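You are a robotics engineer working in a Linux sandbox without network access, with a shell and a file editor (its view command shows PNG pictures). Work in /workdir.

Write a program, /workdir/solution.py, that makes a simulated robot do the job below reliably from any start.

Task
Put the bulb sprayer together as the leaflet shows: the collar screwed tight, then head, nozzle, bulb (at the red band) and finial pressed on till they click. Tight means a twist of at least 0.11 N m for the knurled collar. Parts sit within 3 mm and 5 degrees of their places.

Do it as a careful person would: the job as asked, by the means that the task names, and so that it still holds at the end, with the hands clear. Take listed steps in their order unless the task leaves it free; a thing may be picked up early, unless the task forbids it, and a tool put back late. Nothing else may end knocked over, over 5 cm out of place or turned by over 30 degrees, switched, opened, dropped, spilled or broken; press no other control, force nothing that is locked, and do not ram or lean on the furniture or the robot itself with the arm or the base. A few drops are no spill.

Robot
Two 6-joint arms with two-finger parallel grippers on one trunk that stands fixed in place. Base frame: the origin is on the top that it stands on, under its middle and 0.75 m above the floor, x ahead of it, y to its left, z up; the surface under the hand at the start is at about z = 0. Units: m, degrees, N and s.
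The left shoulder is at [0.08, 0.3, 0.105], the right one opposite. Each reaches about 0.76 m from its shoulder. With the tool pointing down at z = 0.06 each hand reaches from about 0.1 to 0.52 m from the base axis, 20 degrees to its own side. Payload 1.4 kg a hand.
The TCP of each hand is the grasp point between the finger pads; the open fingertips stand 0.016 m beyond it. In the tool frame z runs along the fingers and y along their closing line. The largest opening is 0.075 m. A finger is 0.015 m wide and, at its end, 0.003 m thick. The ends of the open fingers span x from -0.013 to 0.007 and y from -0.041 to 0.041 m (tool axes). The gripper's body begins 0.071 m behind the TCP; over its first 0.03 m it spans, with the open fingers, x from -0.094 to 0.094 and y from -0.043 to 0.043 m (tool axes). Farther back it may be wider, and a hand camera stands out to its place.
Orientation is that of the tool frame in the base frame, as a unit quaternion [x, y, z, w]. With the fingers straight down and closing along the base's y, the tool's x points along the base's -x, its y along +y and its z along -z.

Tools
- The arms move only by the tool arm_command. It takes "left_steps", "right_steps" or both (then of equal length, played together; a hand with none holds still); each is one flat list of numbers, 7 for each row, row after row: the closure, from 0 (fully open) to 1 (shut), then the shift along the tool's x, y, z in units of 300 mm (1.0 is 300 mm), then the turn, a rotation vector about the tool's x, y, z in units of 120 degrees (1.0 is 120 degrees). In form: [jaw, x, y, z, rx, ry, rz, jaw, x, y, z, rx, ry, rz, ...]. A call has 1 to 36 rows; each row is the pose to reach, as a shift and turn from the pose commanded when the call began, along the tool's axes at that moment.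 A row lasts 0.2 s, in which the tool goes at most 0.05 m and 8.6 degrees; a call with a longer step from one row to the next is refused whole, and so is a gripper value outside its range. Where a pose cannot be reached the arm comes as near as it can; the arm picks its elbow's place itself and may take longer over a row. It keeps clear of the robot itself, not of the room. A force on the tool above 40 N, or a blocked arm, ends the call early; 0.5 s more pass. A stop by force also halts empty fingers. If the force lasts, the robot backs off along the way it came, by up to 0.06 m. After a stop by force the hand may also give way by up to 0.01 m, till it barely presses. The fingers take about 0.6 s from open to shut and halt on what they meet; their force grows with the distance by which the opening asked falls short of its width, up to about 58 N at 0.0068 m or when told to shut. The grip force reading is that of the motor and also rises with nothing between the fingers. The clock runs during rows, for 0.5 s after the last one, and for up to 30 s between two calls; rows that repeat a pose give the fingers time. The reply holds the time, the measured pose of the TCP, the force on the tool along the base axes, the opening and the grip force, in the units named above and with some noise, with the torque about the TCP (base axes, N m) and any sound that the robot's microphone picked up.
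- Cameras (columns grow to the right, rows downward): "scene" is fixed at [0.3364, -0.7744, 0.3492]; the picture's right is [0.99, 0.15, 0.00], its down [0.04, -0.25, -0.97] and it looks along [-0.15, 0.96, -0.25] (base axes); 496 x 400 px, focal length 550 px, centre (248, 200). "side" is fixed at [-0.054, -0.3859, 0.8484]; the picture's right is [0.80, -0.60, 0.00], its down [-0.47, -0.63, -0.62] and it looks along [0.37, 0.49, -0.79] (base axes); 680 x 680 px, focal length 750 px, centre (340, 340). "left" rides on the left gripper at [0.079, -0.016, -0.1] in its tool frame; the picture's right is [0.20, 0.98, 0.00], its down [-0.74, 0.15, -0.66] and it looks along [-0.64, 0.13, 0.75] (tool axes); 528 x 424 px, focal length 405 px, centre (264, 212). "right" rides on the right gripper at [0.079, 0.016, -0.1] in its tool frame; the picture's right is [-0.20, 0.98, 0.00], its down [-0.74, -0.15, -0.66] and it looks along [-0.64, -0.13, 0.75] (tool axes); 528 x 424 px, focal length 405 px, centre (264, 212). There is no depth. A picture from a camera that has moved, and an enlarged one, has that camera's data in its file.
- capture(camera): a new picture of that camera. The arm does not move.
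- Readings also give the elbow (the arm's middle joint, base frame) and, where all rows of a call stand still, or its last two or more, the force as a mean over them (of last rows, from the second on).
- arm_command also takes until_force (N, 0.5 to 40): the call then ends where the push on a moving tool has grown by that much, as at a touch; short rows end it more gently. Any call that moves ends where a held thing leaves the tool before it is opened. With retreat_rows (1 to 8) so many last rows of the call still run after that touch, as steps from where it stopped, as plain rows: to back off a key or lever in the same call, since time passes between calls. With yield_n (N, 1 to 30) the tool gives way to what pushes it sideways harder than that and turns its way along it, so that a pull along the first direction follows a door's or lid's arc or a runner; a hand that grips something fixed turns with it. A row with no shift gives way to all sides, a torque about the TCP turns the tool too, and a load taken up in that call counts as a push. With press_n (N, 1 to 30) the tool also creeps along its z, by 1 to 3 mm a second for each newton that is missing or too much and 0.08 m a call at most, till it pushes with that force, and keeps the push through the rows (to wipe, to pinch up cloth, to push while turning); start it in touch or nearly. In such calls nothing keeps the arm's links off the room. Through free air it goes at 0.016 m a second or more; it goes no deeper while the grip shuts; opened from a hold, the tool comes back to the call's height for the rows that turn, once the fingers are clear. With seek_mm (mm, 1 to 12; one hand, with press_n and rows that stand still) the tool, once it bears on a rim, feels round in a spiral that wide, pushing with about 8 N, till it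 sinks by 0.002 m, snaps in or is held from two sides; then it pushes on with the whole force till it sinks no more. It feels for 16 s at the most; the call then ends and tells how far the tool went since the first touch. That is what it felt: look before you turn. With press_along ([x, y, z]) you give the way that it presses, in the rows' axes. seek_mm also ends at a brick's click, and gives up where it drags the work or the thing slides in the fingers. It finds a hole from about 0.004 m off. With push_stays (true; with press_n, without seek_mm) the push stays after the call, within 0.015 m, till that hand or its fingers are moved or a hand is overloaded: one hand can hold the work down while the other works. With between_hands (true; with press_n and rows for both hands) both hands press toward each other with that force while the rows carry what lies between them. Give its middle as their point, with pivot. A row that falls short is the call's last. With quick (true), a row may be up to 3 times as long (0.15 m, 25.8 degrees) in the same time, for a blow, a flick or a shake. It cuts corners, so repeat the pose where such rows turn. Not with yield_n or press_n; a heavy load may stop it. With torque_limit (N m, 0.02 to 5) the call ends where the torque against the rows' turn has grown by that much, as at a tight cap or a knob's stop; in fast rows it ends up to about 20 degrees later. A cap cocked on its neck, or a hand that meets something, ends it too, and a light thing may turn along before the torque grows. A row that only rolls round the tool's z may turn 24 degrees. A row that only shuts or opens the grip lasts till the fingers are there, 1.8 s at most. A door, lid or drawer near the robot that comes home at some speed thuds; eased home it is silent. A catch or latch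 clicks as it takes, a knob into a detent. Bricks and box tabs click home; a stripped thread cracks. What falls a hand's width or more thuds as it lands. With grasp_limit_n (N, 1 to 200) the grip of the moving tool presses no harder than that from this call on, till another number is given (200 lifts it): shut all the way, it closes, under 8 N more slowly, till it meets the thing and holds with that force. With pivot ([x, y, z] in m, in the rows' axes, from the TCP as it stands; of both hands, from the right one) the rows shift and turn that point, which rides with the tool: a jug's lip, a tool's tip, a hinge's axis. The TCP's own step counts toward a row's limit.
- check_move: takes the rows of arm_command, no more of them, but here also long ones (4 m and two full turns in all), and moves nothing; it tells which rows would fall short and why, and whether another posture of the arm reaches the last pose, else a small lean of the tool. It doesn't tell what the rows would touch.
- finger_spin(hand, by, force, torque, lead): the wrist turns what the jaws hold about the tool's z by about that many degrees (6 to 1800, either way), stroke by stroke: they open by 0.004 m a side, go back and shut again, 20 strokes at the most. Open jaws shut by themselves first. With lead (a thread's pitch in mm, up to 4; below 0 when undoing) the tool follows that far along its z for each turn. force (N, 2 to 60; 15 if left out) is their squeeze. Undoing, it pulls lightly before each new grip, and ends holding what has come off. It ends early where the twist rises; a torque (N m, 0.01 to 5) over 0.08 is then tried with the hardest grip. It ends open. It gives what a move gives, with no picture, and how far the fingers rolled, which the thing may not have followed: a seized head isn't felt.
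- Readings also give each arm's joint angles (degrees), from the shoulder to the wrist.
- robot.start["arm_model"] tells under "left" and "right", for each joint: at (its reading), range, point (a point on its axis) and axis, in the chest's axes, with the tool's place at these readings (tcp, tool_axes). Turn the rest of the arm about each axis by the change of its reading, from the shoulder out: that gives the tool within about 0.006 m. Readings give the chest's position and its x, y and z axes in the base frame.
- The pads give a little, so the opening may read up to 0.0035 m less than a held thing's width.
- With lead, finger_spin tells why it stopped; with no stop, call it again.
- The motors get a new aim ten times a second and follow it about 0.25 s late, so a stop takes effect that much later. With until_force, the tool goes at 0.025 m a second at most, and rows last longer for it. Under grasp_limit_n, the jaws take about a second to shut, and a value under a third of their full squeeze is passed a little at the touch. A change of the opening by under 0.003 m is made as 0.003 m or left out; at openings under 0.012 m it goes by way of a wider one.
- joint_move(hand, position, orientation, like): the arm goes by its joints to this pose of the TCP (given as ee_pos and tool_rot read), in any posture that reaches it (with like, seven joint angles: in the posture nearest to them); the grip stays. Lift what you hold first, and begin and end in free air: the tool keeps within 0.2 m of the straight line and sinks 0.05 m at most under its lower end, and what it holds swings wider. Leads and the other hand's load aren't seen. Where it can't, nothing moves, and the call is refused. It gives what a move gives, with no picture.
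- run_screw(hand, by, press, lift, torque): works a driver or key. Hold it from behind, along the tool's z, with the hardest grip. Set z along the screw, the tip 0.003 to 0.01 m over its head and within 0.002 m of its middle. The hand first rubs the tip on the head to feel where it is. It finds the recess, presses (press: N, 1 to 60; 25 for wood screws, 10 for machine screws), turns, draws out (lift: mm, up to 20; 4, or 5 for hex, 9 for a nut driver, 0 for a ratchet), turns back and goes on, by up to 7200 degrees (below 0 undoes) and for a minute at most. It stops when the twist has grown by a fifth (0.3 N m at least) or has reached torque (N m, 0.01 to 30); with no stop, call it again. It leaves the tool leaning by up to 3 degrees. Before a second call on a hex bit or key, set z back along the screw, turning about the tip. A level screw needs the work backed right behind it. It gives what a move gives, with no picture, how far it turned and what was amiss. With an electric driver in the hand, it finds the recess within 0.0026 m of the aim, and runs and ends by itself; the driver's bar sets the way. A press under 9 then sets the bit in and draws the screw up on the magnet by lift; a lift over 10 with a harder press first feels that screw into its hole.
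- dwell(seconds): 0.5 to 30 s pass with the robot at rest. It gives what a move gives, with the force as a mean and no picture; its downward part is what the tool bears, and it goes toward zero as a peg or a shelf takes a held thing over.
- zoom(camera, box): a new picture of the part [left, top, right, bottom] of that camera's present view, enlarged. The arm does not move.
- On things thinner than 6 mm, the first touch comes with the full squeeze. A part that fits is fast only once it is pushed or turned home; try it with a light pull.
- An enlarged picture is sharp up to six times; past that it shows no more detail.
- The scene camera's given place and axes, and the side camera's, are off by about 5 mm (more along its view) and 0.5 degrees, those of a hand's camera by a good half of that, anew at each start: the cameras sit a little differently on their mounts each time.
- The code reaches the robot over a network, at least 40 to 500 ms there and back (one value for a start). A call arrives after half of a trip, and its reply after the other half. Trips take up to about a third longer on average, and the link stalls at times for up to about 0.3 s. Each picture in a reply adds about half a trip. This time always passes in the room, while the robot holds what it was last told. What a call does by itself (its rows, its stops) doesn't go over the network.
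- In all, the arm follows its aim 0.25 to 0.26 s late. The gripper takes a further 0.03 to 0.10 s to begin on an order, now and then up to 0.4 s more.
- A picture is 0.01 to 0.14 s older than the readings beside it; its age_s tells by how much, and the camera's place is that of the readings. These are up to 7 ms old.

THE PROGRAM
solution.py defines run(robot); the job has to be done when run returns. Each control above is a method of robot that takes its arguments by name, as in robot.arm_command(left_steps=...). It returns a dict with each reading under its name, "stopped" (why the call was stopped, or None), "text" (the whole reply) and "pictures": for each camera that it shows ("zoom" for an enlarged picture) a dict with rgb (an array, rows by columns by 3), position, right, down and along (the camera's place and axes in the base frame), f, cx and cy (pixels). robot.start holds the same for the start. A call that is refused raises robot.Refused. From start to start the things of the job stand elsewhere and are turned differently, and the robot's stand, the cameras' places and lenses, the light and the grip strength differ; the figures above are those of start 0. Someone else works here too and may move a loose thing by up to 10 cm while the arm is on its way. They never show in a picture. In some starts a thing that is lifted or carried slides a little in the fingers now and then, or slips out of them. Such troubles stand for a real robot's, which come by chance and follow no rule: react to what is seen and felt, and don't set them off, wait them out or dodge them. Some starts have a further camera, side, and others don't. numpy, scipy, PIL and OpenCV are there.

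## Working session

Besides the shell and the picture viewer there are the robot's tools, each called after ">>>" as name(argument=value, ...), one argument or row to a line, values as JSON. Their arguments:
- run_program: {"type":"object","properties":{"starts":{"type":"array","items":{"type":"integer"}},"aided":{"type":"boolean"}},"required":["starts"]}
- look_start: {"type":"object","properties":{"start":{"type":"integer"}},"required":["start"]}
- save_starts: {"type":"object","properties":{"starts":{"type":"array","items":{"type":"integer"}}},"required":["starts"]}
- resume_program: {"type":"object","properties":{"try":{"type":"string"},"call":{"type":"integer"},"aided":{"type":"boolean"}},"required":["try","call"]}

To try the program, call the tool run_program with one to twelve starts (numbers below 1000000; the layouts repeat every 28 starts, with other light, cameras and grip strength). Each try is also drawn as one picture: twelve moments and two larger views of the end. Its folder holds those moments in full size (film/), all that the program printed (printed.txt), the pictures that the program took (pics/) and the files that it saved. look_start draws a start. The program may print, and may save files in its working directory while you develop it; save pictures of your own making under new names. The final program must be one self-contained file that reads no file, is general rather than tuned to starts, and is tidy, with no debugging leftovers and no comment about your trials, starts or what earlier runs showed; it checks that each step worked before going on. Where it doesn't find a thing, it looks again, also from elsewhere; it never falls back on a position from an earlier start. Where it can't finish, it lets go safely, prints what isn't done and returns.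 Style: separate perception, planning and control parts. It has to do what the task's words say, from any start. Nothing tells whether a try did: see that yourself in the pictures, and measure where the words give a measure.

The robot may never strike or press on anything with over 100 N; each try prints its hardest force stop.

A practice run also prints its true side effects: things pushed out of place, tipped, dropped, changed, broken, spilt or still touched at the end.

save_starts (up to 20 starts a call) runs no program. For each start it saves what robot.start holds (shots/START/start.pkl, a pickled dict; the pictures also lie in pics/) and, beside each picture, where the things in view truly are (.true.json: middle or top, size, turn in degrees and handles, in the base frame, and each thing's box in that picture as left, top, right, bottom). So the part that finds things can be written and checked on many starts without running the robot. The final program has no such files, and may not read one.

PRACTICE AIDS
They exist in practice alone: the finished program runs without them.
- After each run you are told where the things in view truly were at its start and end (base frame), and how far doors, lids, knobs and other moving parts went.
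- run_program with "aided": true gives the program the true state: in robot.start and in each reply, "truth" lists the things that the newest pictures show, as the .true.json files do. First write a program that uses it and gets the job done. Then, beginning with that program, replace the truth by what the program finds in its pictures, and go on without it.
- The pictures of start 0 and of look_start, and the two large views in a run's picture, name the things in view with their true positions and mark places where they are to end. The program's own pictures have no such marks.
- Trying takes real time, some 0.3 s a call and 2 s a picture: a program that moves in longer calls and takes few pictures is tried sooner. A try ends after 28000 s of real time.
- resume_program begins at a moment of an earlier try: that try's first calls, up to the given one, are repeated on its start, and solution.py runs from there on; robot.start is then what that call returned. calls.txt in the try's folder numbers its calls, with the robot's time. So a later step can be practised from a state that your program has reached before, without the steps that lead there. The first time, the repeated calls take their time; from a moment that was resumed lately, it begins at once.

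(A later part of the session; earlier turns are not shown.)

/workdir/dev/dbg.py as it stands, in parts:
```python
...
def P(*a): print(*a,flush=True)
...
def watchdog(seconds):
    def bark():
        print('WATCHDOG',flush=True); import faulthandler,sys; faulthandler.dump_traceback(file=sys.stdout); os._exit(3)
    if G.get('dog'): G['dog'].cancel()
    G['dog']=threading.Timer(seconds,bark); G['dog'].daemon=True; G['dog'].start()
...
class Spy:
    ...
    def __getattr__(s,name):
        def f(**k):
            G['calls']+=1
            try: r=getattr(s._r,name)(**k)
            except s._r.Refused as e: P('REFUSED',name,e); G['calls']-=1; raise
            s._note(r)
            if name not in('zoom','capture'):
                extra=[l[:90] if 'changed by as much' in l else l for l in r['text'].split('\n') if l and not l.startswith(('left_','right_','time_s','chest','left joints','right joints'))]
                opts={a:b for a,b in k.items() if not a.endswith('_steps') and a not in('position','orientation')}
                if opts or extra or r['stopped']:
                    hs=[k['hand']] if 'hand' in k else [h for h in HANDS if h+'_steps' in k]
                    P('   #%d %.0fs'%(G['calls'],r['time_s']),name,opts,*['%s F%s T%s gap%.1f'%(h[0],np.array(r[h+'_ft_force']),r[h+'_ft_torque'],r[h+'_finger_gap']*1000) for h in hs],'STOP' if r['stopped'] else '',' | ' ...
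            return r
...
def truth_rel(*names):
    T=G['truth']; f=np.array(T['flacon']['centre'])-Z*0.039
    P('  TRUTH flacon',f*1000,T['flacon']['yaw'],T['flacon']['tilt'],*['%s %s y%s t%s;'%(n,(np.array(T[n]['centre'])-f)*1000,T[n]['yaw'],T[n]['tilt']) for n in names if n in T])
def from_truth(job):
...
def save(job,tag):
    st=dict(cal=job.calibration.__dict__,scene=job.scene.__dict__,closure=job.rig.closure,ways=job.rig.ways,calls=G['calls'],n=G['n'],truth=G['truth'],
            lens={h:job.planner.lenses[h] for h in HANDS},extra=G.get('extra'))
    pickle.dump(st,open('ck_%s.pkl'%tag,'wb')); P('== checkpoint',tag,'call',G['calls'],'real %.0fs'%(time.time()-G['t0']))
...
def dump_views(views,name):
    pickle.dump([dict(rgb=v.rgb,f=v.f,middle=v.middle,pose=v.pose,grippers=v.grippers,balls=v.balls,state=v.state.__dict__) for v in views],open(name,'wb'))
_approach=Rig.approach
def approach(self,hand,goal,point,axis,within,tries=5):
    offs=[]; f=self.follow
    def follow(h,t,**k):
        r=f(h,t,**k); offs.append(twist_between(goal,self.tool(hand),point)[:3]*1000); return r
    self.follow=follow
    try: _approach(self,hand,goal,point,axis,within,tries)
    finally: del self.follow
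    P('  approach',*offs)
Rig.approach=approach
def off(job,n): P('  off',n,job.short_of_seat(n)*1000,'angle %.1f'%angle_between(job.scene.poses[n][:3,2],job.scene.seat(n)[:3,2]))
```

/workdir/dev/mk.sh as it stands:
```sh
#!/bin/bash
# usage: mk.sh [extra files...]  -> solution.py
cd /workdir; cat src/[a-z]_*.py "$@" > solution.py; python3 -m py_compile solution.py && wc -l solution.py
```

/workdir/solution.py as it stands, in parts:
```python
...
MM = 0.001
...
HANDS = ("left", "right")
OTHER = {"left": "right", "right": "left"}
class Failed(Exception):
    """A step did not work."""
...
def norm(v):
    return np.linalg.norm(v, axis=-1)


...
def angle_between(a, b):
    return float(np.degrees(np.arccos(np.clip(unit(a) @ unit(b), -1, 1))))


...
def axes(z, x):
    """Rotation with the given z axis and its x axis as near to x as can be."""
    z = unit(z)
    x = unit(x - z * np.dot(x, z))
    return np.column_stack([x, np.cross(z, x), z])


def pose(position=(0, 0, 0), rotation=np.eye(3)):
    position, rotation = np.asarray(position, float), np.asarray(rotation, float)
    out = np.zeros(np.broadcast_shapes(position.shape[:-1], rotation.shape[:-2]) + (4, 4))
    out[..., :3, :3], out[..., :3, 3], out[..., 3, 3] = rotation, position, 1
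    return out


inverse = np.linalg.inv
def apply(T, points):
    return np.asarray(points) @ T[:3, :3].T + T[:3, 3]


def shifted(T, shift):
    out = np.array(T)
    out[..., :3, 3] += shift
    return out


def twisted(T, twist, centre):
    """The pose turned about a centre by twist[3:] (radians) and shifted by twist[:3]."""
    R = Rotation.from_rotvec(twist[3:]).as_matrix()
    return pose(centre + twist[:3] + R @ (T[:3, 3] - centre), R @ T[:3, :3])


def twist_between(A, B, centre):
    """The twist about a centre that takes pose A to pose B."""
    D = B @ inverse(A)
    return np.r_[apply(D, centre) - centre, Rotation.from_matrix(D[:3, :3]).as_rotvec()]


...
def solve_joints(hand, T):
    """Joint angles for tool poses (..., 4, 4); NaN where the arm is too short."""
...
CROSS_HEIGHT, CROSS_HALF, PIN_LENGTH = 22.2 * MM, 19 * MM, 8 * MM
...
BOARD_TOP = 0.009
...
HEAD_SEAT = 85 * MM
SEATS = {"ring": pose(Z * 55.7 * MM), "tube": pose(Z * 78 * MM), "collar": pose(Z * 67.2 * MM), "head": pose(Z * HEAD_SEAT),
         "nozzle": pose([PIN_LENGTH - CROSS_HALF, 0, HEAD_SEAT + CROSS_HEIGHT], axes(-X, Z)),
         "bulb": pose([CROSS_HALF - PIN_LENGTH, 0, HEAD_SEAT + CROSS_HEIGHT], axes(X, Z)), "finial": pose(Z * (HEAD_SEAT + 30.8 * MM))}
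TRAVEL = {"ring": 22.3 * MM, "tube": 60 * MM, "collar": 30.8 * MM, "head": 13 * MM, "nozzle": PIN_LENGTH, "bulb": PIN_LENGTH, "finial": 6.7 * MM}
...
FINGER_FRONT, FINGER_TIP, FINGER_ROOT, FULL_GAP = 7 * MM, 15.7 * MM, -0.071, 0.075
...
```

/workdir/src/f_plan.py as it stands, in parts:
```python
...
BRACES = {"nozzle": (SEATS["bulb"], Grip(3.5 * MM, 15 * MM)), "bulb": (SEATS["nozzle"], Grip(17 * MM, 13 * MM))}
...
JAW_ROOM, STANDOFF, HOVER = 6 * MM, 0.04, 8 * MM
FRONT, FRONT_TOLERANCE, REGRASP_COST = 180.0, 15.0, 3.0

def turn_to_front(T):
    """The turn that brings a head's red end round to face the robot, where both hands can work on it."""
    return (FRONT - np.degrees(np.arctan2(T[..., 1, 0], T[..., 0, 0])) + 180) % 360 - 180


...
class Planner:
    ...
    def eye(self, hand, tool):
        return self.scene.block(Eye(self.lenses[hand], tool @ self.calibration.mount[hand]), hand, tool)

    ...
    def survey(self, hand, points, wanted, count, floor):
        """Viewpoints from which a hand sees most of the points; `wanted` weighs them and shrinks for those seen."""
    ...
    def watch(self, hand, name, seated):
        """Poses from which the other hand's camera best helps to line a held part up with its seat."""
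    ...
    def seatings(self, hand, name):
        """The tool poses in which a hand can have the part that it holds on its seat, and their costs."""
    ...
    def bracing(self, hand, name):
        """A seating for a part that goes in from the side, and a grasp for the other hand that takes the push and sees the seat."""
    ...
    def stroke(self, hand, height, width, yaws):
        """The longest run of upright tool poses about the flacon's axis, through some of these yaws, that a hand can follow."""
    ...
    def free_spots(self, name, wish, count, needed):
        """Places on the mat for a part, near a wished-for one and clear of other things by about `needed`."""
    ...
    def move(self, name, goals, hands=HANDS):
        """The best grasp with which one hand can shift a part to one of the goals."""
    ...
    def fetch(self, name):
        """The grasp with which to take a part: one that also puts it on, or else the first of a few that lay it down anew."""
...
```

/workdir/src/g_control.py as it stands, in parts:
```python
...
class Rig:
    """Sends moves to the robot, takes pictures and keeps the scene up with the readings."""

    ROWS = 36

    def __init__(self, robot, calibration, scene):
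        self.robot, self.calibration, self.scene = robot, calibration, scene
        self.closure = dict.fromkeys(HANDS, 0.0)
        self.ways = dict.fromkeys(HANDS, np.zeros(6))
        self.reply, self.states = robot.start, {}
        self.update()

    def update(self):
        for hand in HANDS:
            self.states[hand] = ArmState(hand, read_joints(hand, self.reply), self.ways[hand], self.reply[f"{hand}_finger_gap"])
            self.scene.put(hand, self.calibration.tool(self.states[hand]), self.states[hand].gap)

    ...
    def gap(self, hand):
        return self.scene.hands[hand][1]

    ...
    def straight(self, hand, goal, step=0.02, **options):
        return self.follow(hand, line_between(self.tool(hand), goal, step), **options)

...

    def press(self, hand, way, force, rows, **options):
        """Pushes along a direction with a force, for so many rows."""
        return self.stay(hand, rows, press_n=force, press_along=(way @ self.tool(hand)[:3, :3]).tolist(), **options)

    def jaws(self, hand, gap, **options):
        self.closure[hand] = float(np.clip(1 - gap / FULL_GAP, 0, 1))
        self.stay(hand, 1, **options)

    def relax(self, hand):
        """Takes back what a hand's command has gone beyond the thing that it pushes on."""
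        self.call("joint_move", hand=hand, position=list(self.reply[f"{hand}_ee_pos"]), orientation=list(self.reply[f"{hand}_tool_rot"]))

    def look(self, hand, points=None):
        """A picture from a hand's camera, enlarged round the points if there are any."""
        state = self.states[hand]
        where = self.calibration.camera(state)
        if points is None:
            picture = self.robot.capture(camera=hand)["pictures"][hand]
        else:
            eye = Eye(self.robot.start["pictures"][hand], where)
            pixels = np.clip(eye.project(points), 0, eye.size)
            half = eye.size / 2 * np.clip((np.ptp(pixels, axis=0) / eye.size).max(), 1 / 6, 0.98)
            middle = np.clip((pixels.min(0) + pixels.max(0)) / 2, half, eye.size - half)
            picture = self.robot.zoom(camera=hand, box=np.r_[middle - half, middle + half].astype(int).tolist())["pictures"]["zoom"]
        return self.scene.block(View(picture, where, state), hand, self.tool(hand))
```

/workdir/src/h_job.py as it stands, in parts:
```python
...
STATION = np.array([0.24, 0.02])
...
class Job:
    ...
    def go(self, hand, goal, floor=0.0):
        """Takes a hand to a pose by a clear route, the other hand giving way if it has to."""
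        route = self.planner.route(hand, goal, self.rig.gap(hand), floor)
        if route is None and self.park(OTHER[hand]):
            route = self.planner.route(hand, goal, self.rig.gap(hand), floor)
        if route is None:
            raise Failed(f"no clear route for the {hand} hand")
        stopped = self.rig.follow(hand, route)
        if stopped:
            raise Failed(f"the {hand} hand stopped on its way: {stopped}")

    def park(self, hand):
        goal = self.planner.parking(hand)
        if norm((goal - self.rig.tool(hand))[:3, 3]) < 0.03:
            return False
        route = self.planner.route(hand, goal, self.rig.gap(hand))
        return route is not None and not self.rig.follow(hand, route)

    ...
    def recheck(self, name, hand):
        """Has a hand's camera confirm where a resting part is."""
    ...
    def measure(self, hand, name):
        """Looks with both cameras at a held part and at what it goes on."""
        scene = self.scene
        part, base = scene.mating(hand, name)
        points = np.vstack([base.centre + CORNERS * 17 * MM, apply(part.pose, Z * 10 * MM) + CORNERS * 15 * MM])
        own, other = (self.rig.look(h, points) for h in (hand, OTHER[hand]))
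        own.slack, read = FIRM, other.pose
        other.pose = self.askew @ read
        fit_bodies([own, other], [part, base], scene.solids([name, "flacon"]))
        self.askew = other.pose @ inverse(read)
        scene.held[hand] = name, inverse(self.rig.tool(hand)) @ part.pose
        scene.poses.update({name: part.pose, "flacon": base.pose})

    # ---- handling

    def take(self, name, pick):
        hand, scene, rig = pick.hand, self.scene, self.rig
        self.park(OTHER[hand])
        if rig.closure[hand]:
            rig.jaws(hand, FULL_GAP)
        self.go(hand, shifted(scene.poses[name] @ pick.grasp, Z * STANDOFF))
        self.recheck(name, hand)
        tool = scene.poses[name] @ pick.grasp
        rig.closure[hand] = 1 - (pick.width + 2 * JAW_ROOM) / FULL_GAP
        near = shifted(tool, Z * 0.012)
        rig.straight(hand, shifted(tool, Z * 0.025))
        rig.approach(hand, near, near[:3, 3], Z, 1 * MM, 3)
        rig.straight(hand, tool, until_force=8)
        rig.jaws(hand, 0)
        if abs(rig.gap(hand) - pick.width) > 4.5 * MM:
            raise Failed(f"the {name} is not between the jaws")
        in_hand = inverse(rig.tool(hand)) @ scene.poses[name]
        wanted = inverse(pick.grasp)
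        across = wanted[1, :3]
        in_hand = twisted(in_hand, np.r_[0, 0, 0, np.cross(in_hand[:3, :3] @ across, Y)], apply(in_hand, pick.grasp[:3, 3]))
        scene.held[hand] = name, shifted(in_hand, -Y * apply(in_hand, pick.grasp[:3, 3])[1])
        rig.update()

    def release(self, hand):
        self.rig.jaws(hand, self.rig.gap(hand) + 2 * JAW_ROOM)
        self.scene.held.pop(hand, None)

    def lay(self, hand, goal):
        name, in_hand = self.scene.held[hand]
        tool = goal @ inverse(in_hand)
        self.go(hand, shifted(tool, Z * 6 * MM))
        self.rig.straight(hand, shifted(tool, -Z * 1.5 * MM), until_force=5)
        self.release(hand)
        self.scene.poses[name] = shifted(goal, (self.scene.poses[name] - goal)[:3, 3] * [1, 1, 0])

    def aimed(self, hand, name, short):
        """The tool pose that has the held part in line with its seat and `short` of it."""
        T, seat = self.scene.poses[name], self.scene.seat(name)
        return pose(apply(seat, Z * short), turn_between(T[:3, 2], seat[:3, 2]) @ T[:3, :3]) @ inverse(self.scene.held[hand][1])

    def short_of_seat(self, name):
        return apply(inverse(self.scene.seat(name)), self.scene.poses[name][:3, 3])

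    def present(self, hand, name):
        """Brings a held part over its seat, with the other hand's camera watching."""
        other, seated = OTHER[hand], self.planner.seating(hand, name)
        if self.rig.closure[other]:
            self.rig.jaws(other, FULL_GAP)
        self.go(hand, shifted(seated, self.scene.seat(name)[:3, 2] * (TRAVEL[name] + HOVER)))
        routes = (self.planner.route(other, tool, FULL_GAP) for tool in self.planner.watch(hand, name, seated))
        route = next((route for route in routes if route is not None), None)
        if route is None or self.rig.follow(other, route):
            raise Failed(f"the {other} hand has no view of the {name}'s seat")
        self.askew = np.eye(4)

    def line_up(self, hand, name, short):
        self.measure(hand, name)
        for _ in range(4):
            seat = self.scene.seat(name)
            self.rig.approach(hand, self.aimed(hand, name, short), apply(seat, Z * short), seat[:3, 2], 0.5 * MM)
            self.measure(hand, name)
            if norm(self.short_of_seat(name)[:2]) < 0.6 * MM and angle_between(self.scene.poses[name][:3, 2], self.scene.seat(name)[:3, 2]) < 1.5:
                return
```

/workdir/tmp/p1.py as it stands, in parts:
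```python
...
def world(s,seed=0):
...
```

```bash
cd /workdir && python3 - <<'E'
s=open('src/f_plan.py').read()
s=s.replace("= 180.0, 15.0, 3.0","= 195.0, 20.0, 3.0")
open('src/f_plan.py','w').write(s)
s=open('src/g_control.py').read()
a=s.index('    def approach('); b=s.index('    def press(')
s=s[:a]+'''    def steer(self, hand, goal, point, axis, within, steps=7):
        """Brings a hand toward a pose along an axis, in short steps that each mend the sideways error of a point that
        rides with it (given at the goal). Going one way only keeps the joints' friction as it will be further in."""
        off = twist_between(goal, self.tool(hand), point)
        if norm(off[:3]) > 9 * MM or norm(off[3:]) > np.radians(3) or off[:3] @ axis < -1 * MM:
            self.straight(hand, shifted(goal, axis * 4 * MM))
        for _ in range(steps):
            off = twist_between(goal, self.tool(hand), point)
            ahead, aside = off[:3] @ axis, off[:3] - axis * (off[:3] @ axis)
            if norm(aside) + 0.12 * max(ahead - 1 * MM, 0) < within and ahead > -1.2 * MM:
                return
            step = np.r_[-0.8 * aside - axis * np.clip(0.6 * ahead, -2 * MM, 2.5 * MM), -0.8 * off[3:]]
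            self.follow(hand, [twisted(self.tool(hand), step, point + off[:3])])

    def force(self, hand):
        return np.array(self.reply.get(f"{hand}_mean force", self.reply[f"{hand}_ft_force"]))

    def ease(self, hand, way):
        """Takes back a hand's push along a direction, so that it won't leap when it lets go."""
        for _ in range(3):
            push = -self.force(hand) @ way
            if push < 5:
                return
            self.straight(hand, shifted(self.tool(hand), -way * (push - 1) / self.STIFFNESS))

    def heard(self, sound):
        return any(sound in line for line in self.reply["text"].split("\\n") if "sound" in line or "heard" in line)

'''+s[b:]
a=s.index('    def relax('); b=s.index('    def look(')
s=s[:a]+s[b:]
s=s.replace("    ROWS = 36\n","    ROWS = 36\n    STIFFNESS = 2800.0\n")
open('src/g_control.py','w').write(s)

s=open('src/h_job.py').read()
s=s.replace('''        scene.poses.update({name: part.pose, "flacon": base.pose})
''','''        scene.poses.update({name: part.pose, "flacon": base.pose})
        if scene.holder("flacon"):
            scene.held[OTHER[hand]] = "flacon", inverse(self.rig.tool(OTHER[hand])) @ base.pose
''')
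a=s.index('        self.go(hand, shifted(scene.poses[name] @ pick.grasp, Z * STANDOFF))'); b=s.index('        rig.jaws(hand, 0)')
s=s[:a]+'''        way = Z if pick.from_above else -(scene.poses[name] @ pick.grasp)[:3, 2]
        self.go(hand, shifted(scene.poses[name] @ pick.grasp, way * STANDOFF))
        self.recheck(name, hand)
        tool = scene.poses[name] @ pick.grasp
        rig.closure[hand] = 1 - (pick.width + 2 * JAW_ROOM) / FULL_GAP
        rig.straight(hand, shifted(tool, way * 0.025))
        rig.straight(hand, shifted(tool, way * 6 * MM), until_force=9)
        rig.steer(hand, tool, tool[:3, 3], way, 0.9 * MM, 4)
'''+s[b:]
s=s.replace("until_force=5)","until_force=8)")
a=s.index('    def present(')
s=s[:a]+'''    def present(self, hand, name):
        """Brings a held part before its seat, with the other hand watching it or holding the sprayer against it."""
        other, planner = OTHER[hand], self.planner
        if name in BRACES:
            _, pick = planner.bracing(hand, name) if False else (None, None)
            seated, pick = planner.bracing(hand, name)
            on_flacon = inverse(self.scene.poses["flacon"]) @ seated
            self.take("flacon", pick)
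            seated = self.scene.poses["flacon"] @ on_flacon
        else:
            seated = planner.seatings(hand, name)[0][0]
        self.go(hand, shifted(seated, self.scene.seat(name)[:3, 2] * (TRAVEL[name] + HOVER)))
        self.askew = np.eye(4)
        if name in BRACES:
            return
        if self.rig.closure[other]:
            self.rig.jaws(other, FULL_GAP)
        routes = (planner.route(other, tool, FULL_GAP) for tool in planner.watch(hand, name, seated))
        route = next((route for route in routes if route is not None), None)
        if route is None or self.rig.follow(other, route):
            raise Failed(f"the {other} hand has no view of the {name}'s seat")

    def line_up(self, hand, name):
        """Steers a held part, by what both cameras see, till it is in line with its seat and about to enter."""
        short = TRAVEL[name] + 2.5 * MM
        self.measure(hand, name)
        for _ in range(4):
            seat = self.scene.seat(name)
            self.rig.steer(hand, self.aimed(hand, name, short), apply(seat, Z * TRAVEL[name]), seat[:3, 2], 0.55 * MM)
            self.measure(hand, name)
            if norm(self.short_of_seat(name)[:2]) < 0.7 * MM and angle_between(self.scene.poses[name][:3, 2], self.scene.seat(name)[:3, 2]) < 2:
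                return

    def enter(self, hand, name):
        """Slides a lined-up part toward its seat, till it is there or meets something."""
        rig, way = self.rig, -self.scene.seat(name)[:3, 2]
        rig.straight(hand, shifted(rig.tool(hand), way * (self.short_of_seat(name)[2] + 0.5 * MM)), step=5 * MM, until_force=8)

    def settle(self, hand, name):
        """Lets go of a part that is on, and counts it to the sprayer."""
        self.release(hand)
        T = self.scene.poses.pop(name)
        if name == "head":
            self.scene.poses["flacon"][:3, :3] = axes(Z, T[:3, 0])
        self.scene.fitted.append(name)
        holder = self.scene.holder("flacon")
        if holder:
            self.release(holder)
        F = self.scene.poses["flacon"]
        self.scene.poses["flacon"] = pose([*F[:2, 3], BOARD_TOP], axes(Z, F[:3, 0]))

    def twist(self, hand, tools, width, **options):
        """Grips the sprayer from above at the first of these poses and turns it through the others."""
        rig = self.rig
        if norm((tools[0] - rig.tool(hand))[:3, 3]) > 0.01:
            self.park(OTHER[hand])
            self.go(hand, shifted(tools[0], Z * 0.035))
            before = self.scene.poses["flacon"]
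            self.recheck("flacon", hand)
            tools = shifted(tools, (self.scene.poses["flacon"] - before)[:3, 3] * [1, 1, 0])
            rig.closure[hand] = 1 - (width + 2 * JAW_ROOM) / FULL_GAP
            rig.straight(hand, shifted(tools[0], Z * 4 * MM), until_force=9)
        else:
            rig.follow(hand, tools[np.argmin(np.abs(solve_joints(hand, tools)[:, 5] - rig.states[hand].q[5]))::-1])
        rig.steer(hand, tools[0], tools[0, :3, 3], Z, 1 * MM, 3)
        rig.jaws(hand, 0)
        if abs(rig.gap(hand) - width) > 4.5 * MM:
            raise Failed("the sprayer is not between the jaws")
        first = rig.tool(hand)
        stopped = rig.follow(hand, shifted(tools[1:], (first - tools[0])[:3, 3]), **options)
        turned = np.degrees(twist_between(first, rig.tool(hand), first[:3, 3])[5])
        rig.ease(hand, -Z)
        self.scene.poses["flacon"] = shifted(self.scene.poses["flacon"], (rig.tool(hand) - first)[:3, 3] * [0.7, 0.7, 0])
        self.release(hand)
        return stopped, turned

    def face_front(self):
        """Turns the sprayer by its head till the red end faces the robot."""
        height = HEAD_SEAT + CROSS_HEIGHT + 10 * MM
        for _ in range(3):
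            F = self.scene.poses["flacon"]
            wanted, yaw = turn_to_front(F), FRONT - turn_to_front(F)
            if abs(wanted) < FRONT_TOLERANCE:
                return
            options = []
            for hand, across in itertools.product(HANDS, (90, 270)):
                yaws = yaw + across + np.linspace(0, wanted, 2 + int(abs(wanted) / 8))
                tools = self.planner.stroke(hand, height, 2 * CROSS_HALF, yaws)
                if len(tools) > 1 and abs(tools[0, :3, 1] @ F[:3, 0]) > 0.9999:
                    options.append((len(tools), hand, tools))
            if not options:
                raise Failed("no hand can turn the sprayer")
            _, hand, tools = max(options, key=lambda option: option[0])
            self.park(hand) if norm((tools[0] - self.rig.tool(hand))[:3, 3]) < 0.02 else None
            self.twist(hand, tools, 2 * CROSS_HALF)
            self.scene.poses["flacon"][:3, :3] = axes(Z, self.rig.tool(hand)[:3, 1] * np.sign(tools[0, :3, 1] @ F[:3, 0]))
'''
s=s.replace("            _, pick = planner.bracing(hand, name) if False else (None, None)\n","")
s=s.replace("if route is None and self.park(OTHER[hand]):","if route is None and self.scene.holder(\"flacon\") != OTHER[hand] and self.park(OTHER[hand]):")
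open('src/h_job.py','w').write(s)

s=open('dev/dbg.py').read()
a=s.index('_approach=Rig.approach'); b=s.index('def off(job')
s=s[:a]+'''_steer=Rig.steer
def steer(self,hand,goal,point,axis,within,steps=7):
    offs=[]; f=self.follow
    def follow(h,t,**k):
        r=f(h,t,**k); o=twist_between(goal,self.tool(hand),point)[:3]*1000; offs.append('%.1f/%.1f'%(norm(np.cross(o,axis)),o@axis)); return r
    self.follow=follow
    try: _steer(self,hand,goal,point,axis,within,steps)
    finally: del self.follow
    P('  steer',*offs)
Rig.steer=steer
'''+s[b:]
s=s.replace("if a not in('position','orientation')","XX").replace("a not in('position','orientation')}","a not in('position','orientation','press_along')}")
s=s.replace("if opts or extra or r['stopped']:","if (opts and opts!={'until_force':9}) or extra or r['stopped']:")
open('dev/dbg.py','w').write(s)
E
cat > dev/x7.py <<'E'
import traceback
def tr(job,*n):
    job.rig.robot.capture(camera='scene'); truth_rel(*n)
def refind(job,n,h):
    sc=job.scene; keep=dict(sc.poses); job.park(h); job.rig.robot.capture(camera='scene'); job.rig.look(h); from_truth(job); T=sc.poses[n]; sc.poses.clear(); sc.poses.update(keep); sc.poses[n]=T
def get(job,n):
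    sc,rig,pl=job.scene,job.rig,job.planner
    for k in range(4):
        t=time.time(); p=pl.fetch(n); P(n,p.hand,'lean %.0f'%np.degrees(np.arctan2(np.hypot(*p.grasp[:2,2])*np.sign(p.grasp[2,0]),-p.grasp[2,2])),'LAY' if p.lay is not None else '','%.0fs'%(time.time()-t))
        try: job.take(n,p)
        except Failed as e: P(e); refind(job,n,p.hand); continue
        if n=='tube': rig.straight(p.hand,shifted(rig.tool(p.hand),Z*(TRAVEL[n]+HOVER)))
        if p.lay is None: return p.hand
        job.lay(p.hand,p.lay)
def step(job,n):
    sc,rig,pl=job.scene,job.rig,job.planner
    if n=='flacon':
        for k in range(3):
            spot=pl.free_spots('flacon',STATION,1,0.02)[0]; F=sc.poses['flacon']
            if norm((spot-F[:3,3])[:2])<0.03: return
            p=pl.move('flacon',[(0,pose(spot,F[:3,:3]))])
            try: job.take('flacon',p); job.lay(p.hand,p.lay); return
            except Failed as e: P(e); refind(job,n,p.hand)
    if n=='screw':
        for k in range(6):
            opts=[(len(t:=pl.stroke(h,SEATS['collar'][2,3]+17*MM,27.4*MM,np.arange(360,-360,-8.0))),h,t) for h in (HANDS if k==0 else [h])]
            _,h,t=max(opts,key=lambda o:o[0]+3*(o[1]=='left')); P('stroke',h,len(t))
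            P(job.twist(h,t,27.4*MM,press_n=8 if k<1 else 20,torque_limit=0.25),rig.tool(h)[2,3]); tr(job,'collar','tube')
            if rig.reply['stopped'] and k>3: break
        return
    if n=='front': job.face_front(); tr(job,'head'); return
    h=get(job,n); job.present(h,n); job.line_up(h,n); off(job,n); job.enter(h,n); off(job,n); way=-sc.seat(n)[:3,2]
    if n in('ring','tube','collar'): pass
    else:
        for f in (12,28):
            rig.press(h,way,f,12); off(job,n); tr(job,n,'head')
        rig.ease(h,way); off(job,n); job.measure(h,n); off(job,n)
    job.settle(h,n); tr(job,n)
STEPS=['flacon','ring','tube','collar','screw','head','front','nozzle','bulb','finial']
def run(robot):
    watchdog(800)
    robot=Spy(robot); job=Job(robot)
    job.survey(); P('board',job.calibration.board*[1000,1000,1],job.calibration.misfit,len(job.calibration.sights)); dump_views(job.views,'survey.pkl')
    from_truth(job); save(job,'survey')
    for n in STEPS:
        try: step(job,n)
        except Exception: P(traceback.format_exc()[-600:]); return
        save(job,n)
    for h in HANDS: job.park(h)
E
dev/mk.sh dev/dbg.py dev/x7.py; cat > tmp/p3.py <<'E'
exec(open('tmp/p1.py').read().split("if __name__")[0])
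sc,pl=world(9); sc.poses['flacon']=pose([0.24,0.02,BOARD_TOP])
for h in HANDS:
  for z in (0.084,0.117):
    t=pl.stroke(h,z,27.4*MM,np.arange(360,-360,-8.0)); print(h,len(t),solve_joints(h,t[[0,-1]]).round())
E
timeout 60 python3 tmp/p3.py; python3 -m pyflakes solution.py 2>/dev/null | head
```

```text
1847 solution.py
left 29 [[  50.   10.  100.   69.   90.  106.]
 [  65.   11.  100.   69.   90. -103.]]
left 29 [[  50.   10.   93.   77.   90.  106.]
 [  65.   10.   93.   77.   90. -103.]]
right 30 [[  67.   18.   92.   71.   90. -109.]
 [  54.   17.   92.   71.   90.  110.]]
right 7 [[ 55.  26.  73.  82.  90.  63.]
 [ 54.  17.  85.  78.  90. 110.]]
```

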